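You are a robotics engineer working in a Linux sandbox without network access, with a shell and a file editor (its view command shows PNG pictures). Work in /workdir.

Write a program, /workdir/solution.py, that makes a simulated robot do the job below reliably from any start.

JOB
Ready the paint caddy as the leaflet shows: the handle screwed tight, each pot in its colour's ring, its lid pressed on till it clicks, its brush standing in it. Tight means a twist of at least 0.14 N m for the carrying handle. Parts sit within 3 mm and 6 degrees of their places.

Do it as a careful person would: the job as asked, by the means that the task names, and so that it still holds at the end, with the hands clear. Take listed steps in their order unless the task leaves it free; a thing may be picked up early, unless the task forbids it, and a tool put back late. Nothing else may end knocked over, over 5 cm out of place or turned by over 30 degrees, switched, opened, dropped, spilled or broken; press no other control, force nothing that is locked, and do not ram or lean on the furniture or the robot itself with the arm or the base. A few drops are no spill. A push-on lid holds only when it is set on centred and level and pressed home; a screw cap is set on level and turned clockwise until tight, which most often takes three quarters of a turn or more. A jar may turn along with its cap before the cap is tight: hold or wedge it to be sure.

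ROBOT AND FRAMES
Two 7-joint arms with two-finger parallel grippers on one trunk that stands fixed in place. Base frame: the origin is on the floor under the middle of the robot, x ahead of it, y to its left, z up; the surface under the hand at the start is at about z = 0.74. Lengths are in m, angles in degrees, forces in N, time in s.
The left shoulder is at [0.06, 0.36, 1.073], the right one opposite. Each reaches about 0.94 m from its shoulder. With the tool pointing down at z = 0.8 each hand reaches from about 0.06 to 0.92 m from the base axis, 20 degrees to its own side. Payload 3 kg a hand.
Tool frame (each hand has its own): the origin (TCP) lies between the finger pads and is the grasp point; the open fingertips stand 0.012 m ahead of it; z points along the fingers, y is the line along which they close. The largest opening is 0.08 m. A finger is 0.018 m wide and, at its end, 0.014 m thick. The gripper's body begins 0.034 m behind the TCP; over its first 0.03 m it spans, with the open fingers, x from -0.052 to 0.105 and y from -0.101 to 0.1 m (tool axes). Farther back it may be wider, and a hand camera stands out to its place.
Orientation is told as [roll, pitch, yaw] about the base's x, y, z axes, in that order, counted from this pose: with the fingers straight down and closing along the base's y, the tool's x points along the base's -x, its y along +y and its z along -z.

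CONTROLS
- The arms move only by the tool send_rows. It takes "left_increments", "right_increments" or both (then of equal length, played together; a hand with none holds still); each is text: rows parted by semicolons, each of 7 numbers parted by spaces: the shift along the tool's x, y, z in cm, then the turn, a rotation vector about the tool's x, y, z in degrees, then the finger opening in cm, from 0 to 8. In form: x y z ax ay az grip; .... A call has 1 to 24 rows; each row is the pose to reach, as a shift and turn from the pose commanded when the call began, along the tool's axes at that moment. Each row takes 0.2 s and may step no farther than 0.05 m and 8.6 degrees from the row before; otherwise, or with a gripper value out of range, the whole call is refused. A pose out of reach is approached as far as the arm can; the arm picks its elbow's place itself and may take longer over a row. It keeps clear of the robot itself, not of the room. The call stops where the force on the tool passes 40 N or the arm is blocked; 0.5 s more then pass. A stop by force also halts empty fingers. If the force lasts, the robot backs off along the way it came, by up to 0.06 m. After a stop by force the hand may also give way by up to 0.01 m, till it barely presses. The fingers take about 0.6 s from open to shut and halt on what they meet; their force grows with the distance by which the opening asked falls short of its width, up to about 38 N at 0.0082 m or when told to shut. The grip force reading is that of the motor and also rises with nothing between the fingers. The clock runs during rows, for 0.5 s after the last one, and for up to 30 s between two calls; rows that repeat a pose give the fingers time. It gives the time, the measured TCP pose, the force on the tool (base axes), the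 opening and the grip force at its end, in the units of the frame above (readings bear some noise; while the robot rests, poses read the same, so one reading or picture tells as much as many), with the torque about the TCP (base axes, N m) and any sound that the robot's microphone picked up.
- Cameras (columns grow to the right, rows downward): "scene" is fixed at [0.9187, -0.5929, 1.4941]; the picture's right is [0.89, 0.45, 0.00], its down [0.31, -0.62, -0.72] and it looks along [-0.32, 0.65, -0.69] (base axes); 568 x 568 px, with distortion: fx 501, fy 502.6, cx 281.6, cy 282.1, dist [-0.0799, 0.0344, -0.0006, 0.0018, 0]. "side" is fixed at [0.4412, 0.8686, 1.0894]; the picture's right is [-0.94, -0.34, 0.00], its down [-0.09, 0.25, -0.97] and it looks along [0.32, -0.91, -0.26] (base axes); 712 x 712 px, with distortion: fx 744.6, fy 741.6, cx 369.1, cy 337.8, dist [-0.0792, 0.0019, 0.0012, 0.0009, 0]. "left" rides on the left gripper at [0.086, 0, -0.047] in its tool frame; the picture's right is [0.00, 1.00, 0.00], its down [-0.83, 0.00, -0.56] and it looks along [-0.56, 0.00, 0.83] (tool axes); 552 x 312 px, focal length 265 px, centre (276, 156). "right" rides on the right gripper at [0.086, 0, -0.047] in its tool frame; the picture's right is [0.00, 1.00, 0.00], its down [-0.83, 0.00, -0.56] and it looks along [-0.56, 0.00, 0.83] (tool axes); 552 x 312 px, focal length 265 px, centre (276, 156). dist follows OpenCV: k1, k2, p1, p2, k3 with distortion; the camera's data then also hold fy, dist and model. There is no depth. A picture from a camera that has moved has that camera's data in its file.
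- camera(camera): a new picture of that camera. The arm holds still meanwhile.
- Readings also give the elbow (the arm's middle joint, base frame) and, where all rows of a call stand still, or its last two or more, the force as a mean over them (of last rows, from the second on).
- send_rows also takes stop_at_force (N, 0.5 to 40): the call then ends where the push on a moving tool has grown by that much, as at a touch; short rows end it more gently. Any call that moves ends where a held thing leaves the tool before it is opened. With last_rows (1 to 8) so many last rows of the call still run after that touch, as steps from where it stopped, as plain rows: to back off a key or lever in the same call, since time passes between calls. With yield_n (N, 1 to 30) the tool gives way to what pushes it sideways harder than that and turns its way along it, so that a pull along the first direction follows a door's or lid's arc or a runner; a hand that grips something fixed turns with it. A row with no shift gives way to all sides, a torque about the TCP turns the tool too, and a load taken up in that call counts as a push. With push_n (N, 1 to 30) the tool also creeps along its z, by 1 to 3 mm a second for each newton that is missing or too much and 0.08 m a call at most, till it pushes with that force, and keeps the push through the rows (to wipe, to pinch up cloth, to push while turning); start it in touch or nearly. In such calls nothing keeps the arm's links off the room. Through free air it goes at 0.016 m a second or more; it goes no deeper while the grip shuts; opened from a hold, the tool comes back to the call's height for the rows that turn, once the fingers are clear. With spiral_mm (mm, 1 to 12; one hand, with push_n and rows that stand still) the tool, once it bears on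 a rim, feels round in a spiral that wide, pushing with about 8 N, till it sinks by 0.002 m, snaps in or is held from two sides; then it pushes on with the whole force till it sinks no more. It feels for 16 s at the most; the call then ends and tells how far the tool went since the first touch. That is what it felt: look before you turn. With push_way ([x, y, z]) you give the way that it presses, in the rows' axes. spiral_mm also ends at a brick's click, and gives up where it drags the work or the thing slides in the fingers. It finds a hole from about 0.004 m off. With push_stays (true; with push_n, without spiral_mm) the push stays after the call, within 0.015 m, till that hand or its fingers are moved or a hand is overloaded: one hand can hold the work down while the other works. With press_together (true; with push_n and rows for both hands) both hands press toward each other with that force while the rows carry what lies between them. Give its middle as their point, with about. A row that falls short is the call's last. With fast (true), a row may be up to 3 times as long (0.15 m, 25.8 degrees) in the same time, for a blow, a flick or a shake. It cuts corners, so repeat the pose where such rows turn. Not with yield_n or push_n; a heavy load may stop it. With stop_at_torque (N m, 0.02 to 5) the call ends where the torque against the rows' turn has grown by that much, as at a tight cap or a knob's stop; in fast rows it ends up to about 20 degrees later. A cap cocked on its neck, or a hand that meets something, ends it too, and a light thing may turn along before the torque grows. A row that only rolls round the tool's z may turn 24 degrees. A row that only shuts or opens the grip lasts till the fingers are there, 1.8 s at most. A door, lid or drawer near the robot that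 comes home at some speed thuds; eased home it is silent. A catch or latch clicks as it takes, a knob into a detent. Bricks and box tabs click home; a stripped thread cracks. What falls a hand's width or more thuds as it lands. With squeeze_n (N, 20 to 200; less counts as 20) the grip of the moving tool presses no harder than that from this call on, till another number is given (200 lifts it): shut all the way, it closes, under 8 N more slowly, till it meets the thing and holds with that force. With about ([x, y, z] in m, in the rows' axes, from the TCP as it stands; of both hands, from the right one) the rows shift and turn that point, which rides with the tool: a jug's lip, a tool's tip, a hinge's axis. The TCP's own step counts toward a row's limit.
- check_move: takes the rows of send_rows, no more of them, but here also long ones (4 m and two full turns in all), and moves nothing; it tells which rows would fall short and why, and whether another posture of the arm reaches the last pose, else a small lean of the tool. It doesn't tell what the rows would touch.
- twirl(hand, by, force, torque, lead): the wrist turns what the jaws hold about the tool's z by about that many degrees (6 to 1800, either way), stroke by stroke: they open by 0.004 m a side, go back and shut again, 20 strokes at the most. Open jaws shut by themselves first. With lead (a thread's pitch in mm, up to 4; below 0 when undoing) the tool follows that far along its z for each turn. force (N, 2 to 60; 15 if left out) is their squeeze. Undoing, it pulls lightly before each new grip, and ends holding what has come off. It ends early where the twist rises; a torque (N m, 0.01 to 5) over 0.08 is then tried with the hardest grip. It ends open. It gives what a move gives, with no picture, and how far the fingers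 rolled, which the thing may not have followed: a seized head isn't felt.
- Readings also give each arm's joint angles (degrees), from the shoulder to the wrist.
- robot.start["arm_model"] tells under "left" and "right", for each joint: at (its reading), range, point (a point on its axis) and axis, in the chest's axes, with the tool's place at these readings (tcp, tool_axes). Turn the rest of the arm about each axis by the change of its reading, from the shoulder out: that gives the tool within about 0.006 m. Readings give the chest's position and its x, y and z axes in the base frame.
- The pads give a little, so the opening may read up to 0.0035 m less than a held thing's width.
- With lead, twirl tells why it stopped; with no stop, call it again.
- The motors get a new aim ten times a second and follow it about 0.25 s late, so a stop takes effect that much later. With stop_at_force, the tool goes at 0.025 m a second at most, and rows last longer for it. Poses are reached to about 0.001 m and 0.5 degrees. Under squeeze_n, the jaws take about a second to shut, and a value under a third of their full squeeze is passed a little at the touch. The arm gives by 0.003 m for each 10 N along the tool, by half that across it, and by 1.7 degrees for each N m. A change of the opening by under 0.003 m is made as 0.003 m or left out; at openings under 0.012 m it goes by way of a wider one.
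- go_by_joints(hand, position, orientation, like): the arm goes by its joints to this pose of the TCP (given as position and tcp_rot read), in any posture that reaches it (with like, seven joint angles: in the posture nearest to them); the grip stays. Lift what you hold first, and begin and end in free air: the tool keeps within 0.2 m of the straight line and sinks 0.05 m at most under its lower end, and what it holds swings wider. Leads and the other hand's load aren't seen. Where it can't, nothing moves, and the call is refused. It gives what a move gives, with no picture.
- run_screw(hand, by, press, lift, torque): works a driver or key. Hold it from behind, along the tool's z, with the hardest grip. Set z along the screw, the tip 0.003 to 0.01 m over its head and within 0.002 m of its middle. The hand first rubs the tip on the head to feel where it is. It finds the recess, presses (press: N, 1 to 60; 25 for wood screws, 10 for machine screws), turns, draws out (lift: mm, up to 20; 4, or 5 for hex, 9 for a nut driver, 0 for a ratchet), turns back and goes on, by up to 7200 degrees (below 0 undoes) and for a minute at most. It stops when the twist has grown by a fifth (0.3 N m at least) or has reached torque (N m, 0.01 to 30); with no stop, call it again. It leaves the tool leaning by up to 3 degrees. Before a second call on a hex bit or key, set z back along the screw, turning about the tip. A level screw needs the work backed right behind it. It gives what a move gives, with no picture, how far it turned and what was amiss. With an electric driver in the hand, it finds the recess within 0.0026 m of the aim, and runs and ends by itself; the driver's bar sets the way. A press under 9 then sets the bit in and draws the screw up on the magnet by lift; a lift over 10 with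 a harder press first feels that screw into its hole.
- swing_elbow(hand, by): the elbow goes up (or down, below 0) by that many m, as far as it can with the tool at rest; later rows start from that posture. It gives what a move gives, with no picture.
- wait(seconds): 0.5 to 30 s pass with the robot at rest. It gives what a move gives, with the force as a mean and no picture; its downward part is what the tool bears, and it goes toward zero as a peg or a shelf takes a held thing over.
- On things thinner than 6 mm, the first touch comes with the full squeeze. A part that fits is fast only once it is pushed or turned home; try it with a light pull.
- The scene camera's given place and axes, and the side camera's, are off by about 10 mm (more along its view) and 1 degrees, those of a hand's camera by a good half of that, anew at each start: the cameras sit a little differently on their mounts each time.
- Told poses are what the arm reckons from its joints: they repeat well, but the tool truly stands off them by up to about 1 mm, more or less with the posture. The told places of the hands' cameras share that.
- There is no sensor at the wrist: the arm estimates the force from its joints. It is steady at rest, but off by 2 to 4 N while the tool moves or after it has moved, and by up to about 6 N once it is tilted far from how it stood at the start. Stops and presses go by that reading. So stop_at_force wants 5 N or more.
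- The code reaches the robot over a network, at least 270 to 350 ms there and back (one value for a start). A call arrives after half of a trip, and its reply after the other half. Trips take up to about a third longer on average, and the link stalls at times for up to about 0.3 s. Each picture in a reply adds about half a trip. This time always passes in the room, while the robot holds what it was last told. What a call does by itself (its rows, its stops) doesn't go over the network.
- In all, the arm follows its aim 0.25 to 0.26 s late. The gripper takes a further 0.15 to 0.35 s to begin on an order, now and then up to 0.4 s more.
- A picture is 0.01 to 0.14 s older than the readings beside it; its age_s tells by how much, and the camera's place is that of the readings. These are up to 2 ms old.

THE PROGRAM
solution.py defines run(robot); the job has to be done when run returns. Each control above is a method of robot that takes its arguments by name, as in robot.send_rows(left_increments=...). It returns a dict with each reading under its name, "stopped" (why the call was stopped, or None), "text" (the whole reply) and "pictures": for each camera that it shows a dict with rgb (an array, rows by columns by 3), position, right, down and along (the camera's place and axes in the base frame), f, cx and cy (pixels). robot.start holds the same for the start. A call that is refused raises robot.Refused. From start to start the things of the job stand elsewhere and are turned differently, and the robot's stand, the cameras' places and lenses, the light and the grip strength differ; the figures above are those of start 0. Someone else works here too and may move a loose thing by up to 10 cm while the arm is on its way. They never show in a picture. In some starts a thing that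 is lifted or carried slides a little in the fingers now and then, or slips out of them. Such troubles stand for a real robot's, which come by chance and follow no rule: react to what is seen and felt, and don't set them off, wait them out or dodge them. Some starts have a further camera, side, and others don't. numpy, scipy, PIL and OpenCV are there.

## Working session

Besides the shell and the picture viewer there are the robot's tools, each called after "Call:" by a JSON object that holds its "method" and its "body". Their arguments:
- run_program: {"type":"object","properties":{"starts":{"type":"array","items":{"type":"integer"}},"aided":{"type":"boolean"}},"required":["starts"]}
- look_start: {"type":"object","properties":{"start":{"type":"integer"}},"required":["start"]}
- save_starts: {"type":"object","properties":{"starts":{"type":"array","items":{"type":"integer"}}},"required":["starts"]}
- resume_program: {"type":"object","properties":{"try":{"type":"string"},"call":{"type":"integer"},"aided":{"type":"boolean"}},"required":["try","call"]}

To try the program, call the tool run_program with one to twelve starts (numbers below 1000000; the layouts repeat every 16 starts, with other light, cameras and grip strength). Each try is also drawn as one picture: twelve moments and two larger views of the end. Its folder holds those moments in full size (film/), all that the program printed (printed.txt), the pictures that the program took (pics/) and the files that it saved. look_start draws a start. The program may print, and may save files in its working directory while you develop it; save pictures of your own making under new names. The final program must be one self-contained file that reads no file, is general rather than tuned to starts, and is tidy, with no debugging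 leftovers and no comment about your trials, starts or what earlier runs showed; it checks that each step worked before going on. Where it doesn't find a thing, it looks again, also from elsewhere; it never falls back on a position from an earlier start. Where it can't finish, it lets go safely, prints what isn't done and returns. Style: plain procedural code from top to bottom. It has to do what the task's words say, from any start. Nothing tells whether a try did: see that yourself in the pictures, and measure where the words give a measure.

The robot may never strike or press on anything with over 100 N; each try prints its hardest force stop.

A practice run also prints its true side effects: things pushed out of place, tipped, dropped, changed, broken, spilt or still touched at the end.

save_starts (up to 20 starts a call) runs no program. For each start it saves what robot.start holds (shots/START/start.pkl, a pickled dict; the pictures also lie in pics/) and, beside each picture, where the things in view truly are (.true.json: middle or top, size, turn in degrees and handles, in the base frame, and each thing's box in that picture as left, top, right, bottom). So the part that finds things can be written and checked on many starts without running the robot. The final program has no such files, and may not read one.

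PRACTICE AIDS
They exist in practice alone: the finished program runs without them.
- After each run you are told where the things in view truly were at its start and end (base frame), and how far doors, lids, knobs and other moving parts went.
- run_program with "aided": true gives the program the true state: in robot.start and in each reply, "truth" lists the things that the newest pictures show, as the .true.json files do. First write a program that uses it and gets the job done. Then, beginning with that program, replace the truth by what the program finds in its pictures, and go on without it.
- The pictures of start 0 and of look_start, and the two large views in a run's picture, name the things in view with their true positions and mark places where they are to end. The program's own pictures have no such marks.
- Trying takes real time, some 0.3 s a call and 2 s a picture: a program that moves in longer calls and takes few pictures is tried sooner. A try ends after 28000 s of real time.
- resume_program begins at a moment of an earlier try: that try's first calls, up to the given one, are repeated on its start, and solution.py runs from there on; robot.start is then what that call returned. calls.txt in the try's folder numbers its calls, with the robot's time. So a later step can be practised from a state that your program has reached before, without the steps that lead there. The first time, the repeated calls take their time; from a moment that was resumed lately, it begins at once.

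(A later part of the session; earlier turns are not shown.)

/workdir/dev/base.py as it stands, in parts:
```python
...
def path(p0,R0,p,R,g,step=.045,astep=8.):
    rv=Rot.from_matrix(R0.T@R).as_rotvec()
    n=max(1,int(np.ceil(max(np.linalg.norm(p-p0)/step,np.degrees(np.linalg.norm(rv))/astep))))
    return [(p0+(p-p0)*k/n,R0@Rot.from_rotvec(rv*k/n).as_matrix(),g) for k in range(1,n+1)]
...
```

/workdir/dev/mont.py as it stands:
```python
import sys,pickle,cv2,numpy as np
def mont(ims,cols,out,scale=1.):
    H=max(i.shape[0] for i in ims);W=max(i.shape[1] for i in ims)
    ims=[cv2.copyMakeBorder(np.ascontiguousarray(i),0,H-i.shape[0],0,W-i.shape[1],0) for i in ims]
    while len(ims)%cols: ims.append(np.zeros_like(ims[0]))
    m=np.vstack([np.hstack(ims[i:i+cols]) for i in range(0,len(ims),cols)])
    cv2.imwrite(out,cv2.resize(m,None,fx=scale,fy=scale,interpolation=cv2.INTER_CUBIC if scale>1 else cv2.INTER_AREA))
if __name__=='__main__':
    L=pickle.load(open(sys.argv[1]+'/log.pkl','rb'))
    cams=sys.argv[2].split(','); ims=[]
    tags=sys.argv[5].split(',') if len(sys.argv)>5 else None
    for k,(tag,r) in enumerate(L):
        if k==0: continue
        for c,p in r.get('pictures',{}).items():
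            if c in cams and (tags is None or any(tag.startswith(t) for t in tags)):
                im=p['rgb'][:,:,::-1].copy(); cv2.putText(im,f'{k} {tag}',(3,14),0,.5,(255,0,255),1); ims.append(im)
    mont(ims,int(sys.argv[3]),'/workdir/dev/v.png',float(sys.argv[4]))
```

Call:
{"method": "resume_program", "body": {"try": "runs/008_start1", "call": 203, "aided": true}}

```text
start 1: the program ran to its end; ended at 372 s after 21 calls; force stops 0; side effects: none; picture: runs/009_start1/film.png
truly, at the start (base frame, m): paint caddy block middle [0.675, 0.139, 0.762], turned 152.0 degrees; red paint pot middle [0.689, 0.489, 0.771], turned 40.0 degrees; stubby red brush middle [0.787, -0.177, 0.811], turned -87.0 degrees; yellow paint pot middle [0.615, 0.394, 0.771], turned -97.0 degrees; stubby yellow brush middle [0.637, -0.185, 0.811], turned -87.0 degrees; blue paint pot middle [0.781, 0.468, 0.771], turned -97.0 degrees; stubby blue brush middle [0.712, -0.181, 0.811], turned -87.0 degrees; carrying handle middle [0.763, 0.369, 0.819], turned 83.0 degrees; red funnel lid middle [0.703, -0.12, 0.755], turned -124.0 degrees; yellow funnel lid middle [0.621, -0.088, 0.755], turned 93.0 degrees; blue funnel lid middle [0.793, -0.077, 0.755], turned 93.0 degrees; lid and brush tray middle [0.709, -0.123, 0.764], turned -87.0 degrees; paint pot tray middle [0.69, 0.429, 0.749], turned -97.0 degrees; paint caddy leaflet middle [0.965, 0.13, 0.873], turned -91.0 degrees
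truly, at the end (base frame, m): paint caddy block middle [0.675, 0.139, 0.762], turned 151.0 degrees; red paint pot middle [0.689, 0.489, 0.771], turned 40.0 degrees; stubby red brush middle [0.792, -0.177, 0.812], turned -85.0 degrees; yellow paint pot middle [0.652, 0.098, 0.779], turned -38.0 degrees; stubby yellow brush middle [0.652, 0.098, 0.824], turned -2.0 degrees; blue paint pot middle [0.781, 0.468, 0.771], turned -97.0 degrees; stubby blue brush middle [0.717, -0.18, 0.811], turned -87.0 degrees; carrying handle middle [0.683, 0.153, 0.846], turned 141.0 degrees; red funnel lid middle [0.708, -0.12, 0.755], turned -124.0 degrees; yellow funnel lid middle [0.652, 0.098, 0.81], turned -134.0 degrees; blue funnel lid middle [0.798, -0.076, 0.755], turned 93.0 degrees; lid and brush tray middle [0.715, -0.122, 0.764], turned -87.0 degrees; paint caddy leaflet middle [0.965, 0.13, 0.873], turned -91.0 degrees
 349.2 err mm [-2.  -0.8 -0.8] deg [ 0.18  0.13 -0.27] F [0.6, 0.4, -1.0] T [-0.27, -0.03, 0.05] open 0.0397 0.1 stop None J [37.2, 42.3, 8.7, 77.9, -15.3, 41.6, 22.3]
 left t 350.5 err mm [-1.  -0.5 -0.2] deg [ 0.13  0.04 -0.17] F [0.3, 0.5, -2.1] T [-0.28, -0.1, 0.03] open 0.0397 0.0 stop None J [37.7, 46.2, 7.7, 78.7, -16.3, 36.9, 23.4]
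 left t 352.5 err mm [-1.  -0.9 -0.4] deg [ 0.13  0.04 -0.17] F [1.3, -0.1, -1.3] T [-0.02, 0.03, 0.07] open 0.0397 0.1 stop None J [38.3, 50.9, 6.7, 78.0, -17.0, 32.7, 24.3]
grip left t 354.5 err mm [-1.1 -0.7 -0.4] deg [ 0.13  0.04 -0.17] F [1.4, -0.1, -1.1] T [-0.01, 0.04, 0.08] open 0.0123 28.1 stop None J [38.3, 50.9, 6.7, 78.1, -17.0, 32.7, 24.4]
   truth [('stubby yellow brush', [0.642, -0.184, 0.812], -88.0, 0, [0.744, 0.879])]
 left t 357.1 err mm [-1.  -0.4  0.2] deg [-0.05 -0.09 -0.2 ] F [2.2, 0.5, -2.1] T [-0.16, 0.12, 0.01] open 0.0123 28.6 stop None J [37.3, 42.2, 8.4, 78.0, -15.1, 41.2, 22.2]
   truth [('stubby yellow brush', [0.642, -0.184, 0.912], -88.0, 0, [0.844, 0.979])]
 left t 360.9 err mm [-0.6 -0.7 -0.1] deg [-0.23 -0.19 -0.4 ] F [1.1, 1.2, -2.1] T [-0.29, 0.16, 0.25] open 0.0123 28.4 stop None J [44.5, 24.7, -18.2, 104.3, -15.7, 52.1, 97.3]
   truth [('stubby yellow brush', [0.652, 0.096, 0.905], 2.0, 0, [0.838, 0.973])]
down left t 365.2 err mm [ 0.  -0.6 51.2] deg [-0.09 -0.16 -0.47] F [-0.2, 1.7, -1.3] T [-0.37, 0.05, 0.02] open 0.0123 27.4 stop stopped in row 12 (left hand): the force on the tool changed by as much as was asked; the commanded pose now lies on the row's line, as far along as the tool got J [43.9, 29.1, -17.8, 105.4, -15.7, 46.9, 98.7]
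     ["stopped in row 12 (left hand): the force on the tool changed by as much as was asked; the commanded pose now lies on the row's line, as far along as the tool got"]
   truth [('stubby yellow brush', [0.652, 0.096, 0.857], 2.0, 0, [0.789, 0.924])]
 left t 367.3 err mm [ 0.  -0.1 -0.1] deg [-0.05 -0.08  0.07] F [-0.1, 1.2, -2.4] T [-0.23, -0.1, 0.01] open 0.0403 0.0 stop None J [44.0, 29.2, -17.9, 105.2, -15.6, 47.1, 99.0]
 left t 368.8 err mm [-0.3  0.  -0.5] deg [0.05 0.08 0.13] F [1.5, 0.6, -1.4] T [-0.11, 0.06, 0.23] open 0.0403 0.0 stop None J [47.3, 23.4, -17.2, 102.4, -15.9, 56.8, 100.5]
   truth [('stubby yellow brush', [0.652, 0.098, 0.824], -2.0, 1, [0.756, 0.891])]
 left t 371.7 err mm [ 0.5 -0.5 -0.2] deg [-0.1 -0.1  0.1] F [2.5, 0.0, -0.8] T [-0.14, 0.11, 0.11] open 0.08 0.0 stop None J [31.6, 19.7, -2.9, 102.7, 1.2, 57.6, 28.4]
```

```bash
cd /workdir; d=$(ls -d runs/* | tail -1); echo $d; grep -v '^ left t.*stop None' $d/printed.txt | sed "s/ J \[.*//; s/the force on the tool changed.*/TOUCH/" | cut -c1-250; python3 - <<'E'
import pickle,sys,glob,cv2
sys.path.insert(0,'dev')
from mont import mont
L=pickle.load(open(sorted(glob.glob('runs/*'))[-1]+'/log.pkl','rb'))
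ims=[p['rgb'][:,:,::-1] if c=='left' else cv2.resize(p['rgb'][200:356,250:526,::-1],None,fx=2,fy=2,interpolation=cv2.INTER_CUBIC) for t,r in L[1:] for c,p in r['pictures'].items()]
mont(ims,3,'dev/v.png',1.1)
E
```

```text
runs/009_start1
 right t 344.7 err mm [ 0.3 -0.1 -0.3] deg [ 0.2 -0.1  0.1] F [1.5, 1.2, 1.7] T [-0.2, 0.24, -0.07] open 0.08 0.0 stop None
grip left t 354.5 err mm [-1.1 -0.7 -0.4] deg [ 0.13  0.04 -0.17] F [1.4, -0.1, -1.1] T [-0.01, 0.04, 0.08] open 0.0123 28.1 stop None
   truth [('stubby yellow brush', [0.642, -0.184, 0.812], -88.0, 0, [0.744, 0.879])]
   truth [('stubby yellow brush', [0.642, -0.184, 0.912], -88.0, 0, [0.844, 0.979])]
   truth [('stubby yellow brush', [0.652, 0.096, 0.905], 2.0, 0, [0.838, 0.973])]
down left t 365.2 err mm [ 0.  -0.6 51.2] deg [-0.09 -0.16 -0.47] F [-0.2, 1.7, -1.3] T [-0.37, 0.05, 0.02] open 0.0123 27.4 stop stopped in row 12 (left hand): TOUCH
     ["stopped in row 12 (left hand): TOUCH
   truth [('stubby yellow brush', [0.652, 0.096, 0.857], 2.0, 0, [0.789, 0.924])]
   truth [('stubby yellow brush', [0.652, 0.098, 0.824], -2.0, 1, [0.756, 0.891])]
```

View /workdir/dev/v.png

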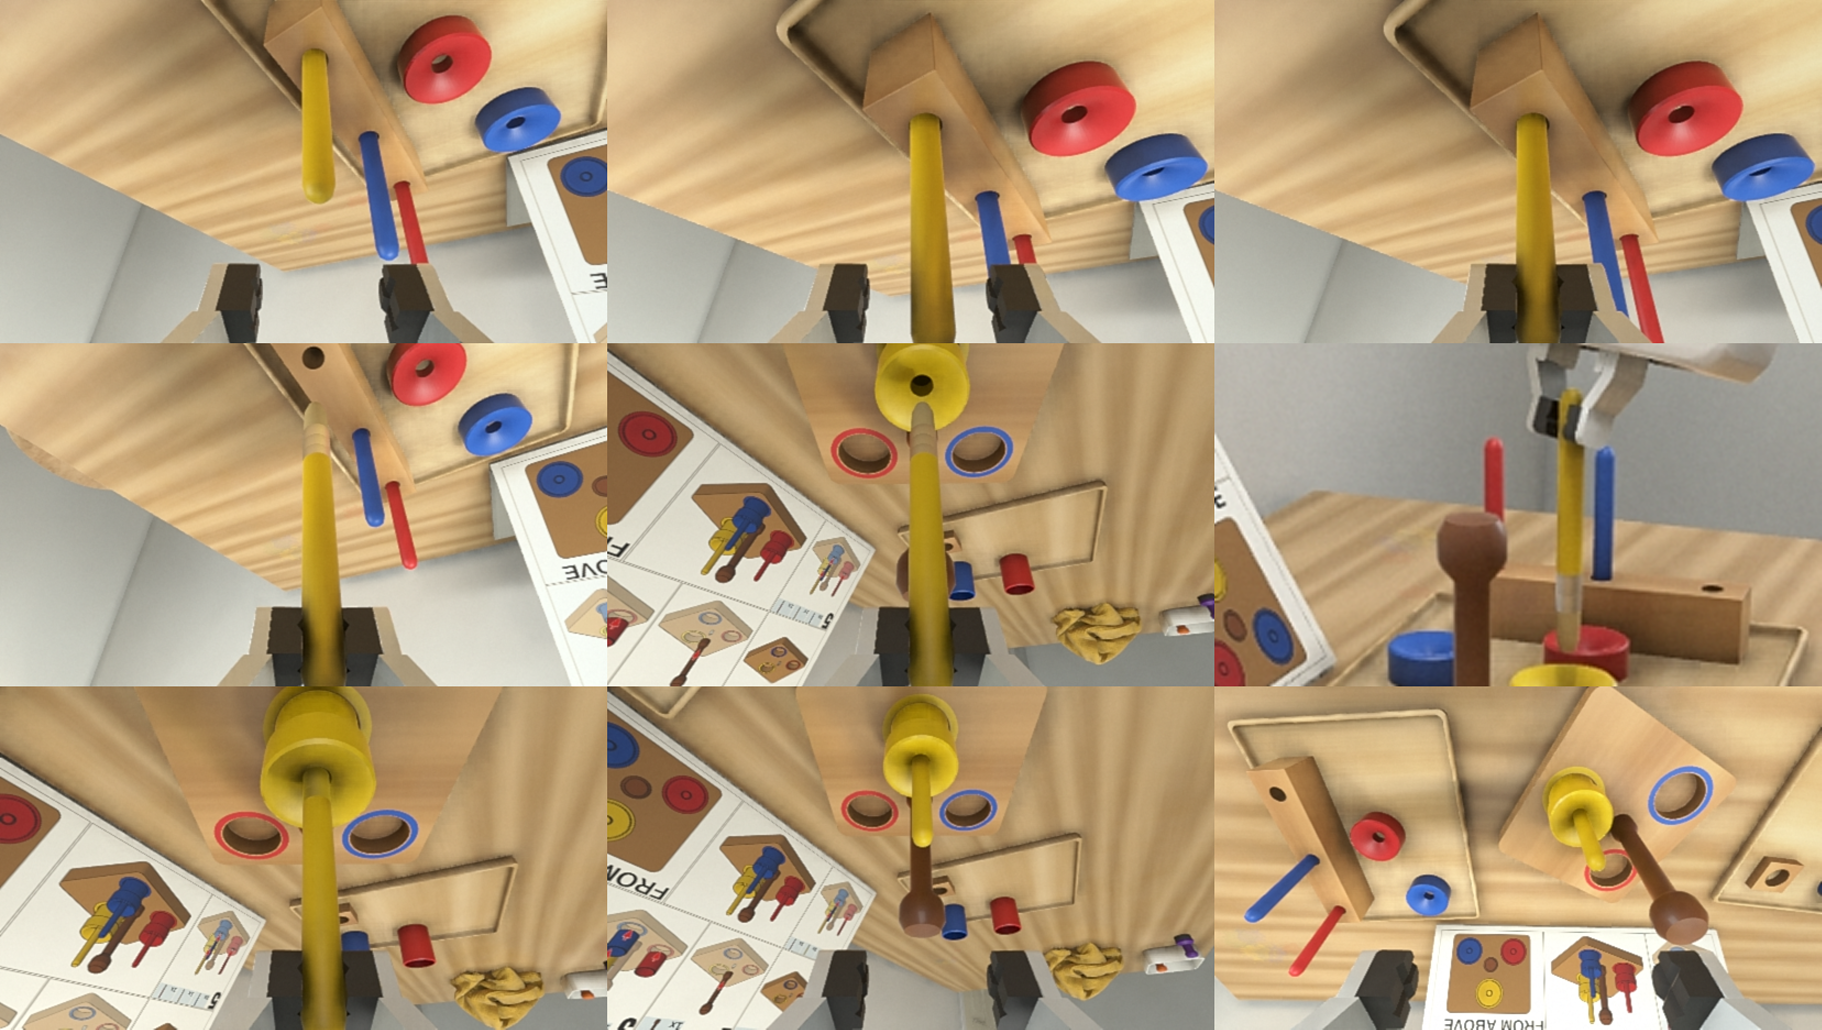

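Call:
{"method": "save_starts", "body": {"starts": [16,17,18,19,20,21,22,23,24,25,26,27,28,29,30,31,32,33,34,35]}}

```text
shots/16: start.pkl, pics/000_scene.true.json, pics/000_right.true.json, pics/000_left.true.json, pics/000_side.true.json
shots/17: start.pkl, pics/000_scene.true.json, pics/000_right.true.json, pics/000_left.true.json, pics/000_side.true.json
shots/18: start.pkl, pics/000_scene.true.json, pics/000_right.true.json, pics/000_left.true.json, pics/000_side.true.json
shots/19: start.pkl, pics/000_scene.true.json, pics/000_right.true.json, pics/000_left.true.json, pics/000_side.true.json
shots/20: start.pkl, pics/000_scene.true.json, pics/000_right.true.json, pics/000_left.true.json, pics/000_side.true.json
shots/21: start.pkl, pics/000_scene.true.json, pics/000_right.true.json, pics/000_left.true.json, pics/000_side.true.json
shots/22: start.pkl, pics/000_scene.true.json, pics/000_right.true.json, pics/000_left.true.json, pics/000_side.true.json
shots/23: start.pkl, pics/000_scene.true.json, pics/000_right.true.json, pics/000_left.true.json, pics/000_side.true.json
shots/24: start.pkl, pics/000_scene.true.json, pics/000_right.true.json, pics/000_left.true.json, pics/000_side.true.json
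shots/25: start.pkl, pics/000_scene.true.json, pics/000_right.true.json, pics/000_left.true.json, pics/000_side.true.json
shots/26: start.pkl, pics/000_scene.true.json, pics/000_right.true.json, pics/000_left.true.json, pics/000_side.true.json
shots/27: start.pkl, pics/000_scene.true.json, pics/000_right.true.json, pics/000_left.true.json, pics/000_side.true.json
shots/28: start.pkl, pics/000_scene.true.json, pics/000_right.true.json, pics/000_left.true.json, pics/000_side.true.json
shots/29: start.pkl, pics/000_scene.true.json, pics/000_right.true.json, pics/000_left.true.json, pics/000_side.true.json
shots/30: start.pkl, pics/000_scene.true.json, pics/000_right.true.json, pics/000_left.true.json, pics/000_side.true.json
shots/31: start.pkl, pics/000_scene.true.json, pics/000_right.true.json, pics/000_left.true.json, pics/000_side.true.json
shots/32: start.pkl, pics/000_scene.true.json, pics/000_right.true.json, pics/000_left.true.json, pics/000_side.true.json
shots/33: start.pkl, pics/000_scene.true.json, pics/000_right.true.json, pics/000_left.true.json, pics/000_side.true.json
shots/34: start.pkl, pics/000_scene.true.json, pics/000_right.true.json, pics/000_left.true.json, pics/000_side.true.json
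shots/35: start.pkl, pics/000_scene.true.json, pics/000_right.true.json, pics/000_left.true.json, pics/000_side.true.json
```

Call:
{"method": "save_starts", "body": {"starts": [36,37,38,39,40,41,42,43,44,45,46,47,48,49,50,51,52,53,54,55]}}

```text
shots/36: start.pkl, pics/000_scene.true.json, pics/000_right.true.json, pics/000_left.true.json, pics/000_side.true.json
shots/37: start.pkl, pics/000_scene.true.json, pics/000_right.true.json, pics/000_left.true.json, pics/000_side.true.json
shots/38: start.pkl, pics/000_scene.true.json, pics/000_right.true.json, pics/000_left.true.json, pics/000_side.true.json
shots/39: start.pkl, pics/000_scene.true.json, pics/000_right.true.json, pics/000_left.true.json, pics/000_side.true.json
shots/40: start.pkl, pics/000_scene.true.json, pics/000_right.true.json, pics/000_left.true.json, pics/000_side.true.json
shots/41: start.pkl, pics/000_scene.true.json, pics/000_right.true.json, pics/000_left.true.json, pics/000_side.true.json
shots/42: start.pkl, pics/000_scene.true.json, pics/000_right.true.json, pics/000_left.true.json, pics/000_side.true.json
shots/43: start.pkl, pics/000_scene.true.json, pics/000_right.true.json, pics/000_left.true.json, pics/000_side.true.json
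shots/44: start.pkl, pics/000_scene.true.json, pics/000_right.true.json, pics/000_left.true.json, pics/000_side.true.json
shots/45: start.pkl, pics/000_scene.true.json, pics/000_right.true.json, pics/000_left.true.json, pics/000_side.true.json
shots/46: start.pkl, pics/000_scene.true.json, pics/000_right.true.json, pics/000_left.true.json, pics/000_side.true.json
shots/47: start.pkl, pics/000_scene.true.json, pics/000_right.true.json, pics/000_left.true.json, pics/000_side.true.json
shots/48: start.pkl, pics/000_scene.true.json, pics/000_right.true.json, pics/000_left.true.json, pics/000_side.true.json
shots/49: start.pkl, pics/000_scene.true.json, pics/000_right.true.json, pics/000_left.true.json, pics/000_side.true.json
shots/50: start.pkl, pics/000_scene.true.json, pics/000_right.true.json, pics/000_left.true.json, pics/000_side.true.json
shots/51: start.pkl, pics/000_scene.true.json, pics/000_right.true.json, pics/000_left.true.json, pics/000_side.true.json
shots/52: start.pkl, pics/000_scene.true.json, pics/000_right.true.json, pics/000_left.true.json, pics/000_side.true.json
shots/53: start.pkl, pics/000_scene.true.json, pics/000_right.true.json, pics/000_left.true.json, pics/000_side.true.json
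shots/54: start.pkl, pics/000_scene.true.json, pics/000_right.true.json, pics/000_left.true.json, pics/000_side.true.json
shots/55: start.pkl, pics/000_scene.true.json, pics/000_right.true.json, pics/000_left.true.json, pics/000_side.true.json
```

```bash
cd /workdir; python3 - <<'E'
import pickle,sys,glob,cv2,json,numpy as np
sys.path.insert(0,'dev')
from mont import mont
ims=[]
for i in range(56):
    s=pickle.load(open(f'shots/{i}/start.pkl','rb'))
    ims.append(s['pictures']['left']['rgb'][:,:,::-1])
    if i>=16:
        a={t['name']:t['centre'] for t in json.load(open(f'shots/{i}/pics/000_scene.true.json'))['things']}
        b={t['name']:t['centre'] for t in json.load(open(f'shots/{i%16}/pics/000_scene.true.json'))['things']}
        print(i,len(s['pictures']),max(np.abs(np.subtract(a[k],b[k])).max() for k in a if k in b).round(3),end='; ')
mont(ims[8:],6,'dev/v.png',.58)
E
```

```text
16 4 0.0; 17 4 0.0; 18 4 0.0; 19 4 0.001; 20 4 0.0; 21 4 0.001; 22 4 0.0; 23 4 0.0; 24 4 0.0; 25 4 0.001; 26 4 0.0; 27 4 0.0; 28 4 0.001; 29 4 0.0; 30 4 0.0; 31 4 0.001; 32 4 0.0; 33 4 0.001; 34 4 0.0; 35 4 0.001; 36 4 0.0; 37 4 0.001; 38 4 0.0; 39 4 0.0; 40 4 0.0; 41 4 0.001; 42 4 0.0; 43 4 0.0; 44 4 0.0; 45 4 0.001; 46 4 0.0; 47 4 0.001; 48 4 0.0; 49 4 0.001; 50 4 0.0; 51 4 0.001; 52 4 0.0; 53 4 0.001; 54 4 0.001; 55 4 0.0; 
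```

View /workdir/dev/v.png

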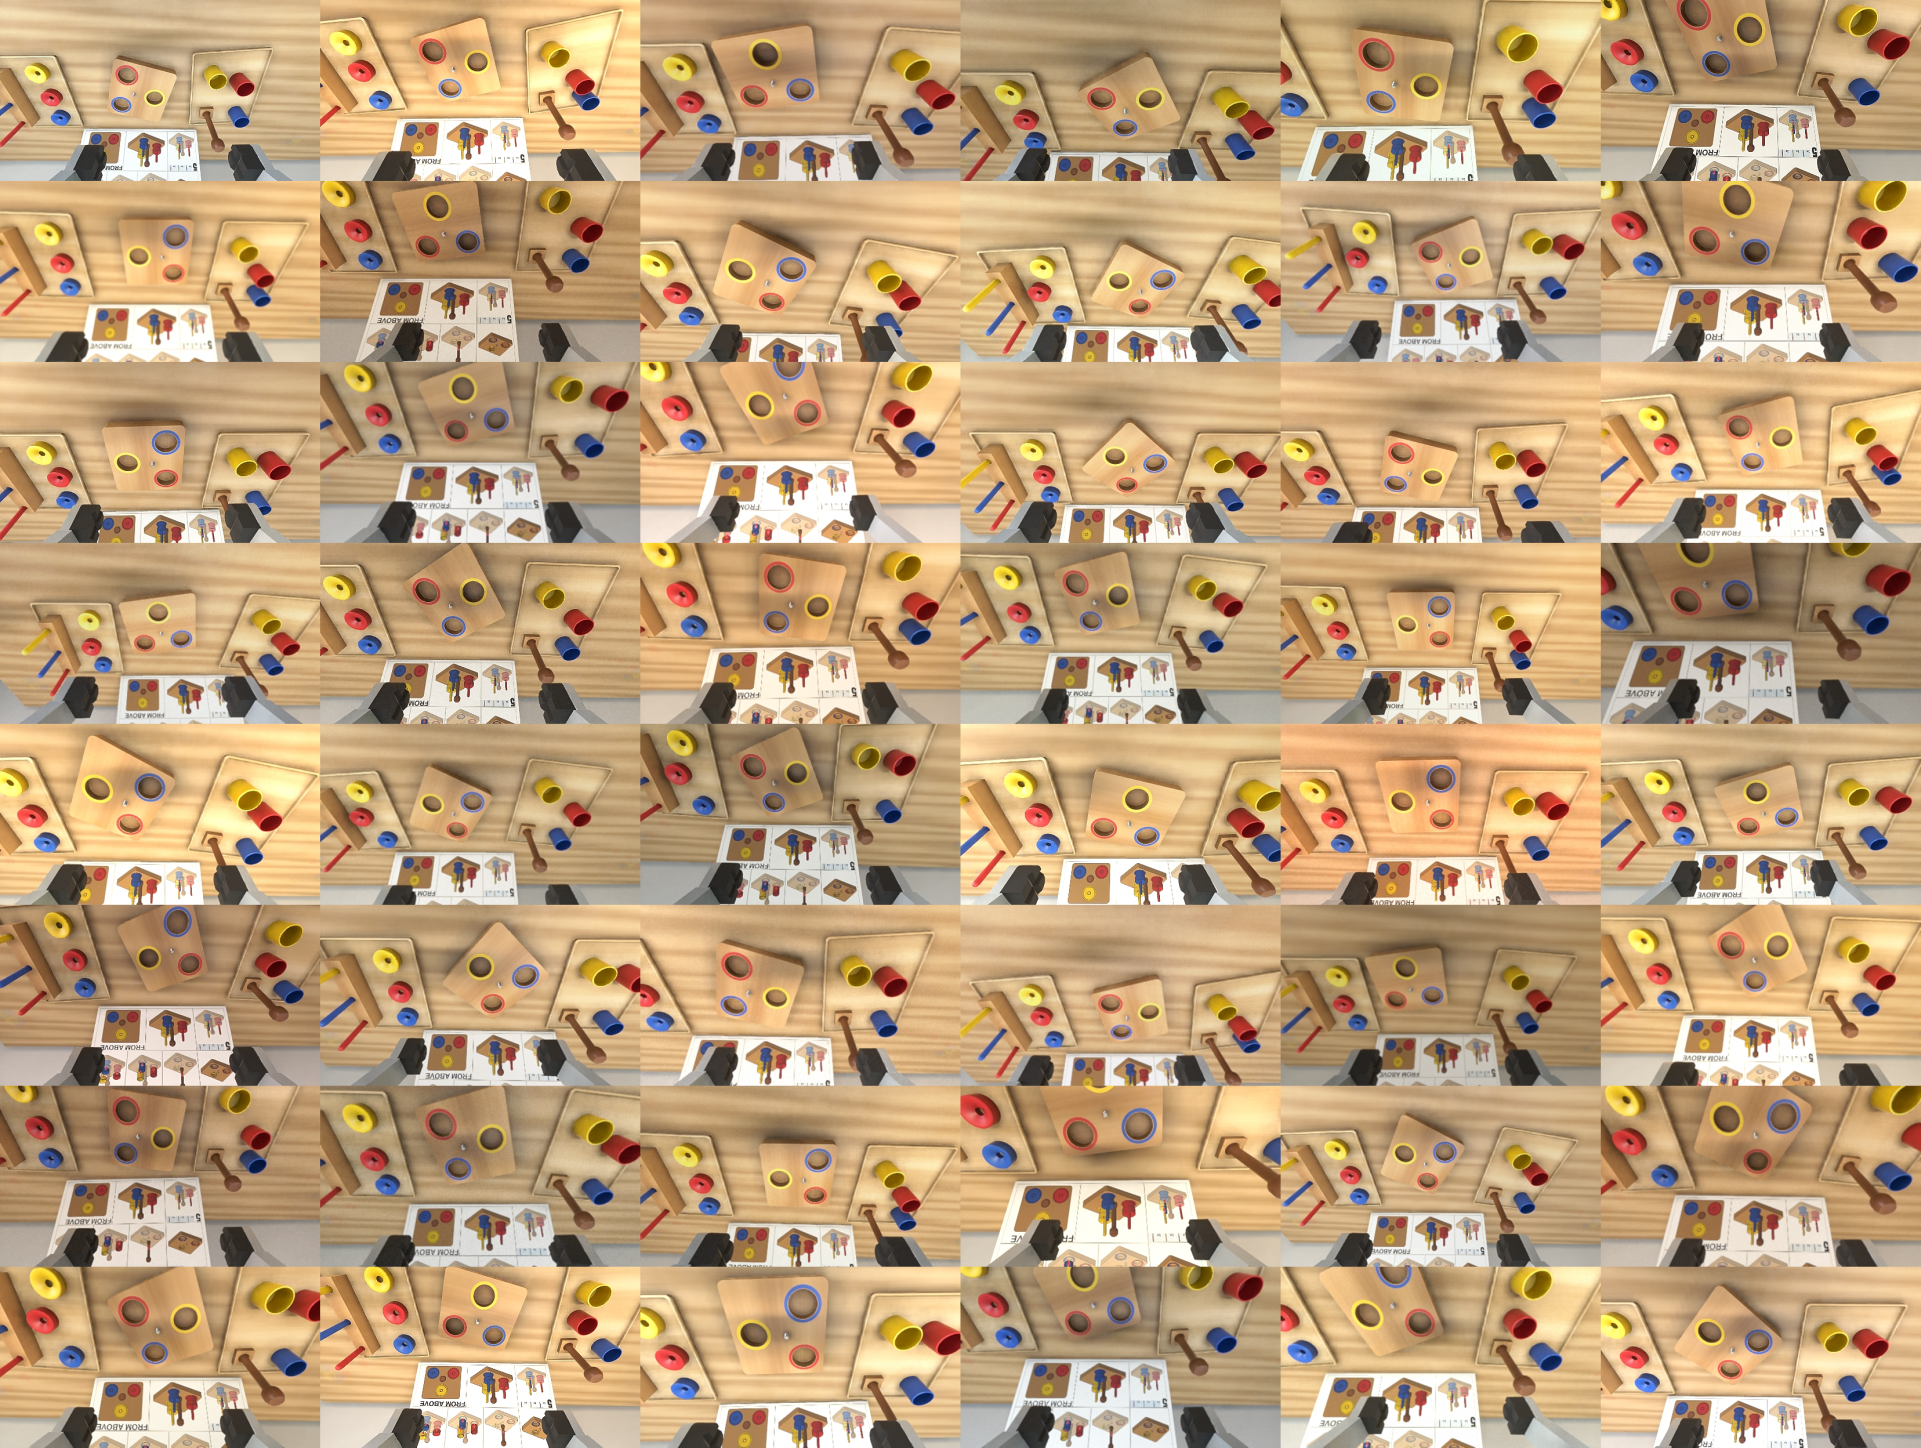

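```bash
cd /workdir && ls -la . dev runs && cat dev/base.py && cat dev/kin0.py
```

```text
.:
total 36
drwxr-xr-x  7 agent agent 4096 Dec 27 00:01 .
drwxr-xr-x 22 root  root  4096 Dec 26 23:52 ..
drwxr-xr-x  2 agent agent 4096 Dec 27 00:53 dev
drwxr-xr-x  2 agent agent 4096 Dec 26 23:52 pics
drwxr-xr-x 10 agent agent 4096 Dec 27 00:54 runs
drwxr-xr-x 58 agent agent 4096 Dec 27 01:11 shots
-rw-r--r--  1 agent agent 7190 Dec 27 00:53 solution.py
drwxr-xr-x  3 agent agent 4096 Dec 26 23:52 start0

dev:
total 15244
drwxr-xr-x 2 agent agent    4096 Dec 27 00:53 .
drwxr-xr-x 7 agent agent    4096 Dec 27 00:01 ..
-rw-r--r-- 1 agent agent    2931 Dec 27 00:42 base.py
-rw-r--r-- 1 agent agent    1591 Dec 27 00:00 e1.py
-rw-r--r-- 1 agent agent    1508 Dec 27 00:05 e2.py
-rw-r--r-- 1 agent agent    1068 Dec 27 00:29 e3.py
-rw-r--r-- 1 agent agent     467 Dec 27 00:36 e4.py
-rw-r--r-- 1 agent agent    2875 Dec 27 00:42 e5.py
-rw-r--r-- 1 agent agent    1342 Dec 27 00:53 e6.py
-rw-r--r-- 1 agent agent    2786 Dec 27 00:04 geo1.py
-rw-r--r-- 1 agent agent    1172 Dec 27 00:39 handv.py
-rw-r--r-- 1 agent agent    2917 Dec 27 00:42 k.txt
-rw-r--r-- 1 agent agent    5610 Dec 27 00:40 kin0.py
-rw-r--r-- 1 agent agent     678 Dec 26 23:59 list.py
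-rw-r--r-- 1 agent agent    1048 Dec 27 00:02 mont.py
-rw-r--r-- 1 agent agent 3165884 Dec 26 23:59 scenes0.png
-rw-r--r-- 1 agent agent 3012512 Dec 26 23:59 scenes1.png
-rw-r--r-- 1 agent agent 4932785 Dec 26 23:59 sides.png
-rw-r--r-- 1 agent agent 4419876 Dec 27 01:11 v.png
-rw-r--r-- 1 agent agent     248 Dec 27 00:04 x1.npy

runs:
total 40
drwxr-xr-x 10 agent agent 4096 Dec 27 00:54 .
drwxr-xr-x  7 agent agent 4096 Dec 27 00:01 ..
drwxr-xr-x  4 agent agent 4096 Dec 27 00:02 002_start1
drwxr-xr-x  4 agent agent 4096 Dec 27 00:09 003_start1
drwxr-xr-x  4 agent agent 4096 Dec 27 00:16 004_start1
drwxr-xr-x  4 agent agent 4096 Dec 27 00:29 005_start1
drwxr-xr-x  4 agent agent 4096 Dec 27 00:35 006_start1
drwxr-xr-x  4 agent agent 4096 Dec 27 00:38 007_start10
drwxr-xr-x  4 agent agent 4096 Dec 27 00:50 008_start1
drwxr-xr-x  4 agent agent 4096 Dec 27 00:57 009_start1
import numpy as np, pickle
from scipy.spatial.transform import Rotation as Rot
DOWN=np.diag([-1.,1.,-1.])
S={}
LOG=[]
def rpy(r): return Rot.from_euler('xyz',r,degrees=True).as_matrix()@DOWN
def pose(yaw,tilt=0.):
    return Rot.from_euler('z',yaw,degrees=True).as_matrix()@DOWN@Rot.from_euler('y',tilt,degrees=True).as_matrix()
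def note(r,tag=''):
    S['last']={**S.get('last',{}),**r}
    LOG.append((tag,r))
    return r
def meas(h):
    r=S['last']; return np.array(r[h+'_position'],float),rpy(r[h+'_tcp_rot'])
def init(robot):
    S['robot']=robot; note(robot.start,'start')
    for h in('left','right'):
        S[h]=meas(h); S[h+'g']=robot.start[h+'_opening']
def rows(h,poses):
    p0,R0=S[h]
    return ';'.join(' '.join('%.4f'%v for v in [*(R0.T@(p-p0)*100),*Rot.from_matrix(R0.T@R).as_rotvec(degrees=True),g*100]) for p,R,g in poses)
def path(p0,R0,p,R,g,step=.045,astep=8.):
    rv=Rot.from_matrix(R0.T@R).as_rotvec()
    n=max(1,int(np.ceil(max(np.linalg.norm(p-p0)/step,np.degrees(np.linalg.norm(rv))/astep))))
    return [(p0+(p-p0)*k/n,R0@Rot.from_rotvec(rv*k/n).as_matrix(),g) for k in range(1,n+1)]
def send(h,poses,tag='',**kw):
    for i in range(0,len(poses),24):
        part=poses[i:i+24]
        r=note(S['robot'].send_rows(**{h+'_increments':rows(h,part)},**kw),tag)
        S[h]=part[-1][:2]; S[h+'g']=part[-1][2]
        p,R=meas(h)
        print(tag,h,'t',r['time_s'],'err mm',np.round((p-S[h][0])*1000,1),'deg',np.round(Rot.from_matrix(R@S[h][1].T).as_rotvec(degrees=True),2),'F',r[h+'_force'],'T',r[h+'_wrist_torque'],'open',r[h+'_opening'],r[h+'_grip_force'],'stop',r['stopped'],'J',r[h+'_joint angles'])
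        extra=[l for l in r['text'].split('\n') if not l.startswith(("left_","right_","chest","time_s")) and "joints allow" not in l]
        if extra: print('    ',extra)
        if r['stopped'] or kw.get('push_n') or kw.get('yield_n'):
            S[h]=(p,R)
            if r['stopped']: break
    return r
def move(h,p,R=None,g=None,step=.045,astep=8.,tag='',hold=0,**kw):
    p0,R0=S[h]
    ps=path(p0,R0,np.array(p,float),R0 if R is None else R,S[h+'g'] if g is None else g,step,astep)
    return send(h,ps+[ps[-1]]*hold,tag,**kw)
def pic(c,tag=''):
    return note(S['robot'].camera(camera=c),tag)['pictures'][c]
def save():
    pickle.dump(LOG,open('log.pkl','wb'))
def truth():
    return {t['name']:t for t in S['robot'].start['truth']}
def rep(h,r,tag):
    note(r,tag); S[h]=meas(h); S[h+'g']=r[h+'_opening']
    print(tag,'t',r['time_s'],r[h+'_position'],r[h+'_tcp_rot'],'F',r[h+'_force'],'T',r[h+'_wrist_torque'],'open',r[h+'_opening'],r[h+'_grip_force'],'stop',r['stopped'],[l for l in r['text'].split('\n') if not l.startswith(("left_","right_","chest","time_s")) and "joints allow" not in l])
    return r
def tr(name):
    t=[t for t in S['last'].get('truth',[]) if t['name']==name]
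    print('   truth',[(x['name'],x['centre'],x['yaw'],x['tilt'],x['foot_top_z']) for x in t])
import numpy as np,pickle,json,glob,time
from scipy.spatial.transform import Rotation as Rot
DOWN=np.diag([-1.,1.,-1.])
def attitude(yaw,lean):
    yaw,lean=np.broadcast_arrays(yaw,lean)
    return Rot.from_euler('ZY',np.stack([yaw,lean],-1),degrees=True).as_matrix()@DOWN
def forward(m,q):
    R=np.tile(np.eye(3),(len(q),1,1)); t=np.zeros((len(q),3)); axes=[];pts=[]
    for j in range(7):
        a=np.array(m['axis'][j]); a/=np.linalg.norm(a); p=np.array(m['point'][j])
        axes.append(R@a); pts.append(R@p+t)
        K=np.cross(np.eye(3),a); th=np.radians(q[:,j]-m['at'][j])[:,None,None]
        R=R@(np.eye(3)+np.sin(th)*K+(1-np.cos(th))*(K@K)); t=pts[-1]-R@p
    return R@np.array(m['tcp'])+t,R@np.array(m['tool_axes']).T,np.stack(axes,1),np.stack(pts,1)
def solve(m,hand,P,yaw,lean,chest):
    P=np.broadcast_to(P-chest,(len(yaw),3)); R=attitude(yaw,lean)
    s=1 if hand=='left' else -1
    d=P-m['point'][0]; az=np.degrees(np.arctan2(d[:,1],d[:,0]))
    q=np.tile([0,30.,0,95,0,55,0],(len(yaw),1)); q[:,0]=-s*az; q[:,6]=s*(yaw-az)
    lo,hi=np.array(m['range']).T; lo=lo+8;hi=hi-8; lo[3]=38
    q=np.clip(q,lo,hi)
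    for it in range(25):
        p,Rq,ax,pt=forward(m,q)
        e=np.c_[P-p,.3*Rot.from_matrix(R@Rq.transpose(0,2,1)).as_rotvec()]
        J=np.concatenate([np.cross(ax,p[:,None]-pt),.3*ax],2)
        J=J*np.where((q<=lo)|(q>=hi),.3,1)[:,:,None]
        dq=np.degrees(J@np.linalg.solve(J.transpose(0,2,1)@J+1e-3*np.eye(6),e[...,None]))[...,0]
        q=np.clip(q+dq*np.minimum(1,20/np.abs(dq).max(1,keepdims=True)),lo,hi)
    return np.linalg.norm(e,axis=1)<.003,q,pt+chest
def boxes(w):
    h=w/2
    B=[(-.009,.009,h,h+.014,-.012,.012),(-.009,.009,-h-.014,-h,-.012,.012),(-.011,.011,h,h+.027,-.034,-.012),(-.011,.011,-h-.027,-h,-.034,-.012),
       (-.022,.022,-.102,.102,-.07,-.034),(-.028,.028,-.104,.104,-.125,-.07),(-.052,-.03,-.016,.016,-.083,-.044),(.078,.112,-.015,.015,-.082,-.049),(.03,.085,-.007,.007,-.10,-.068),
       (-.044,.044,-.092,.092,-.16,-.108),(-.05,.05,-.05,.05,-.27,-.16)]
    B=np.array(B); return (B[:,::2]+B[:,1::2])/2,(B[:,1::2]-B[:,::2])/2
def clearance(P,R,w,obst):
    c,h=boxes(w)
    obst=obst[np.linalg.norm(obst[:,:2]-P[:2],axis=1)<.25]
    L=((obst[:,:3]-P)@R).astype(np.float32); best=np.full(len(R),.05)
    for k,(ci,hi) in enumerate(zip(c,h)):
        d=np.abs(L-ci)-hi
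        best=np.minimum(best,(np.linalg.norm(np.maximum(d,0),axis=2)+np.minimum(d.max(2),0)-obst[:,3]).min(1))
        if k>1: best=np.minimum(best,P[2]+R[:,2]@ci-np.abs(R[:,2])@hi-.75)
    return best
def column(xy,z0,z1,r):
    z=np.arange(z1-r,z0,-.01); return np.c_[np.tile(xy,(len(z),1)),z,np.full(len(z),r)]
def hoop(xy,z,r,n=16):
    a=np.arange(n)*2*np.pi/n; return np.c_[xy[0]+r*np.cos(a),xy[1]+r*np.sin(a),np.full(n,z),np.zeros(n)]
def slab(xy,yaw,a,b,z):
    g=np.array([(u,v) for u in np.linspace(-a/2,a/2,int(a/.015)+2) for v in np.linspace(-b/2,b/2,int(b/.015)+2)])
    return np.c_[g@Rot.from_euler('z',yaw,degrees=True).as_matrix()[:2,:2].T+xy,np.full(len(g),z),np.zeros(len(g))]
if __name__=='__main__':
  for i in range(16):
    s=pickle.load(open(f'shots/{i}/start.pkl','rb')); T={}
    for f in glob.glob(f'shots/{i}/pics/*.true.json'):
        for t in json.load(open(f))['things']: T[t['name']]=t
    xy=lambda n:np.array(T[n]['centre'][:2]); C=['red','yellow','blue']
    b=T['paint caddy block']; Rz=Rot.from_euler('z',b['yaw'],degrees=True).as_matrix()[:2,:2]
    stud=xy('paint caddy block')+Rz@[0,-.0155]
    ring={c:stud+Rz@[.062*np.cos(a),.062*np.sin(a)] for c,a in zip(C,np.radians([210,90,-30]))}
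    lx=T['paint caddy leaflet']['centre'][0] if 'paint caddy leaflet' in T else T['stubby blue brush']['centre'][0]+.255
    leaf=np.array([(lx-.0965+.15*u,stud[1]+v,.74+.265*u,0) for u in np.linspace(0,1,16) for v in np.linspace(-.25,.25,26)])
    fixed=[leaf,slab(xy('paint caddy block'),b['yaw'],.19,.175,.77),slab(xy('stubby blue brush'),T['stubby blue brush']['yaw'],.034,.2,.789),column(stud,.77,.9,.011),column(stud,.89,.921,.017)]
    def feas(P,w,obst,leans):
        out={}
        for hand in('left','right'):
            Y=np.arange(-270,121,10.) if hand=='left' else np.arange(-120,271,10.)
            y,l=[a.ravel() for a in np.meshgrid(Y,leans)]
            ok,q,pt=solve(s['arm_model'][hand],hand,P,y,l,np.array([0,0,1.073]))
            cl=clearance(P,attitude(y,l),w,np.vstack(obst))
            out[hand]=np.where(ok,cl,-.099).reshape(len(leans),-1).max(1)
        return out
    print('start',i)
    for kind,z0,z1,w,leans in(('pot',.79,.797,.062,np.arange(-40,41,10.)),('lid',.762,.812,.068,np.arange(-40,41,10.)),('brush',.866,.875,.03,np.arange(-60,61,15.))):
      line=''
      for c in C:
        name={'pot':'%s paint pot','lid':'%s funnel lid','brush':'stubby %s brush'}[kind]
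        ob=[column(xy('stubby %s brush'%k),.78,.879,.0065) for k in C if kind!='brush' or k!=c]
        if kind=='pot': ob+=[hoop(xy(name%k),z,.024) for k in C if k!=c for z in(.78,.799)]
        if kind=='lid': ob+=[hoop(xy(name%k),.766,.028) for k in C if k!=c]
        a=feas(np.r_[xy(name%c),z0],w,fixed+ob,leans)
        ob=[hoop(ring[k],.82 if kind!='pot' else .805,.028) for k in C if k!=c]+[column(ring[k],.8,.888,.0065) for k in C if k!=c and kind=='brush']
        p=feas(np.r_[ring[c],z1],w,fixed+ob,leans)
        f=lambda v:'%3d@%3d'%(v.max()*1000,leans[v.argmax()])
        line+=' | %s L %s R %s pk %3d %3d pl %3d %3d'%(c[0],f(np.minimum(a['left'],p['left'])),f(np.minimum(a['right'],p['right'])),a['left'].max()*1e3,a['right'].max()*1e3,p['left'].max()*1e3,p['right'].max()*1e3)
      print('%5s'%kind+line,flush=True)
```

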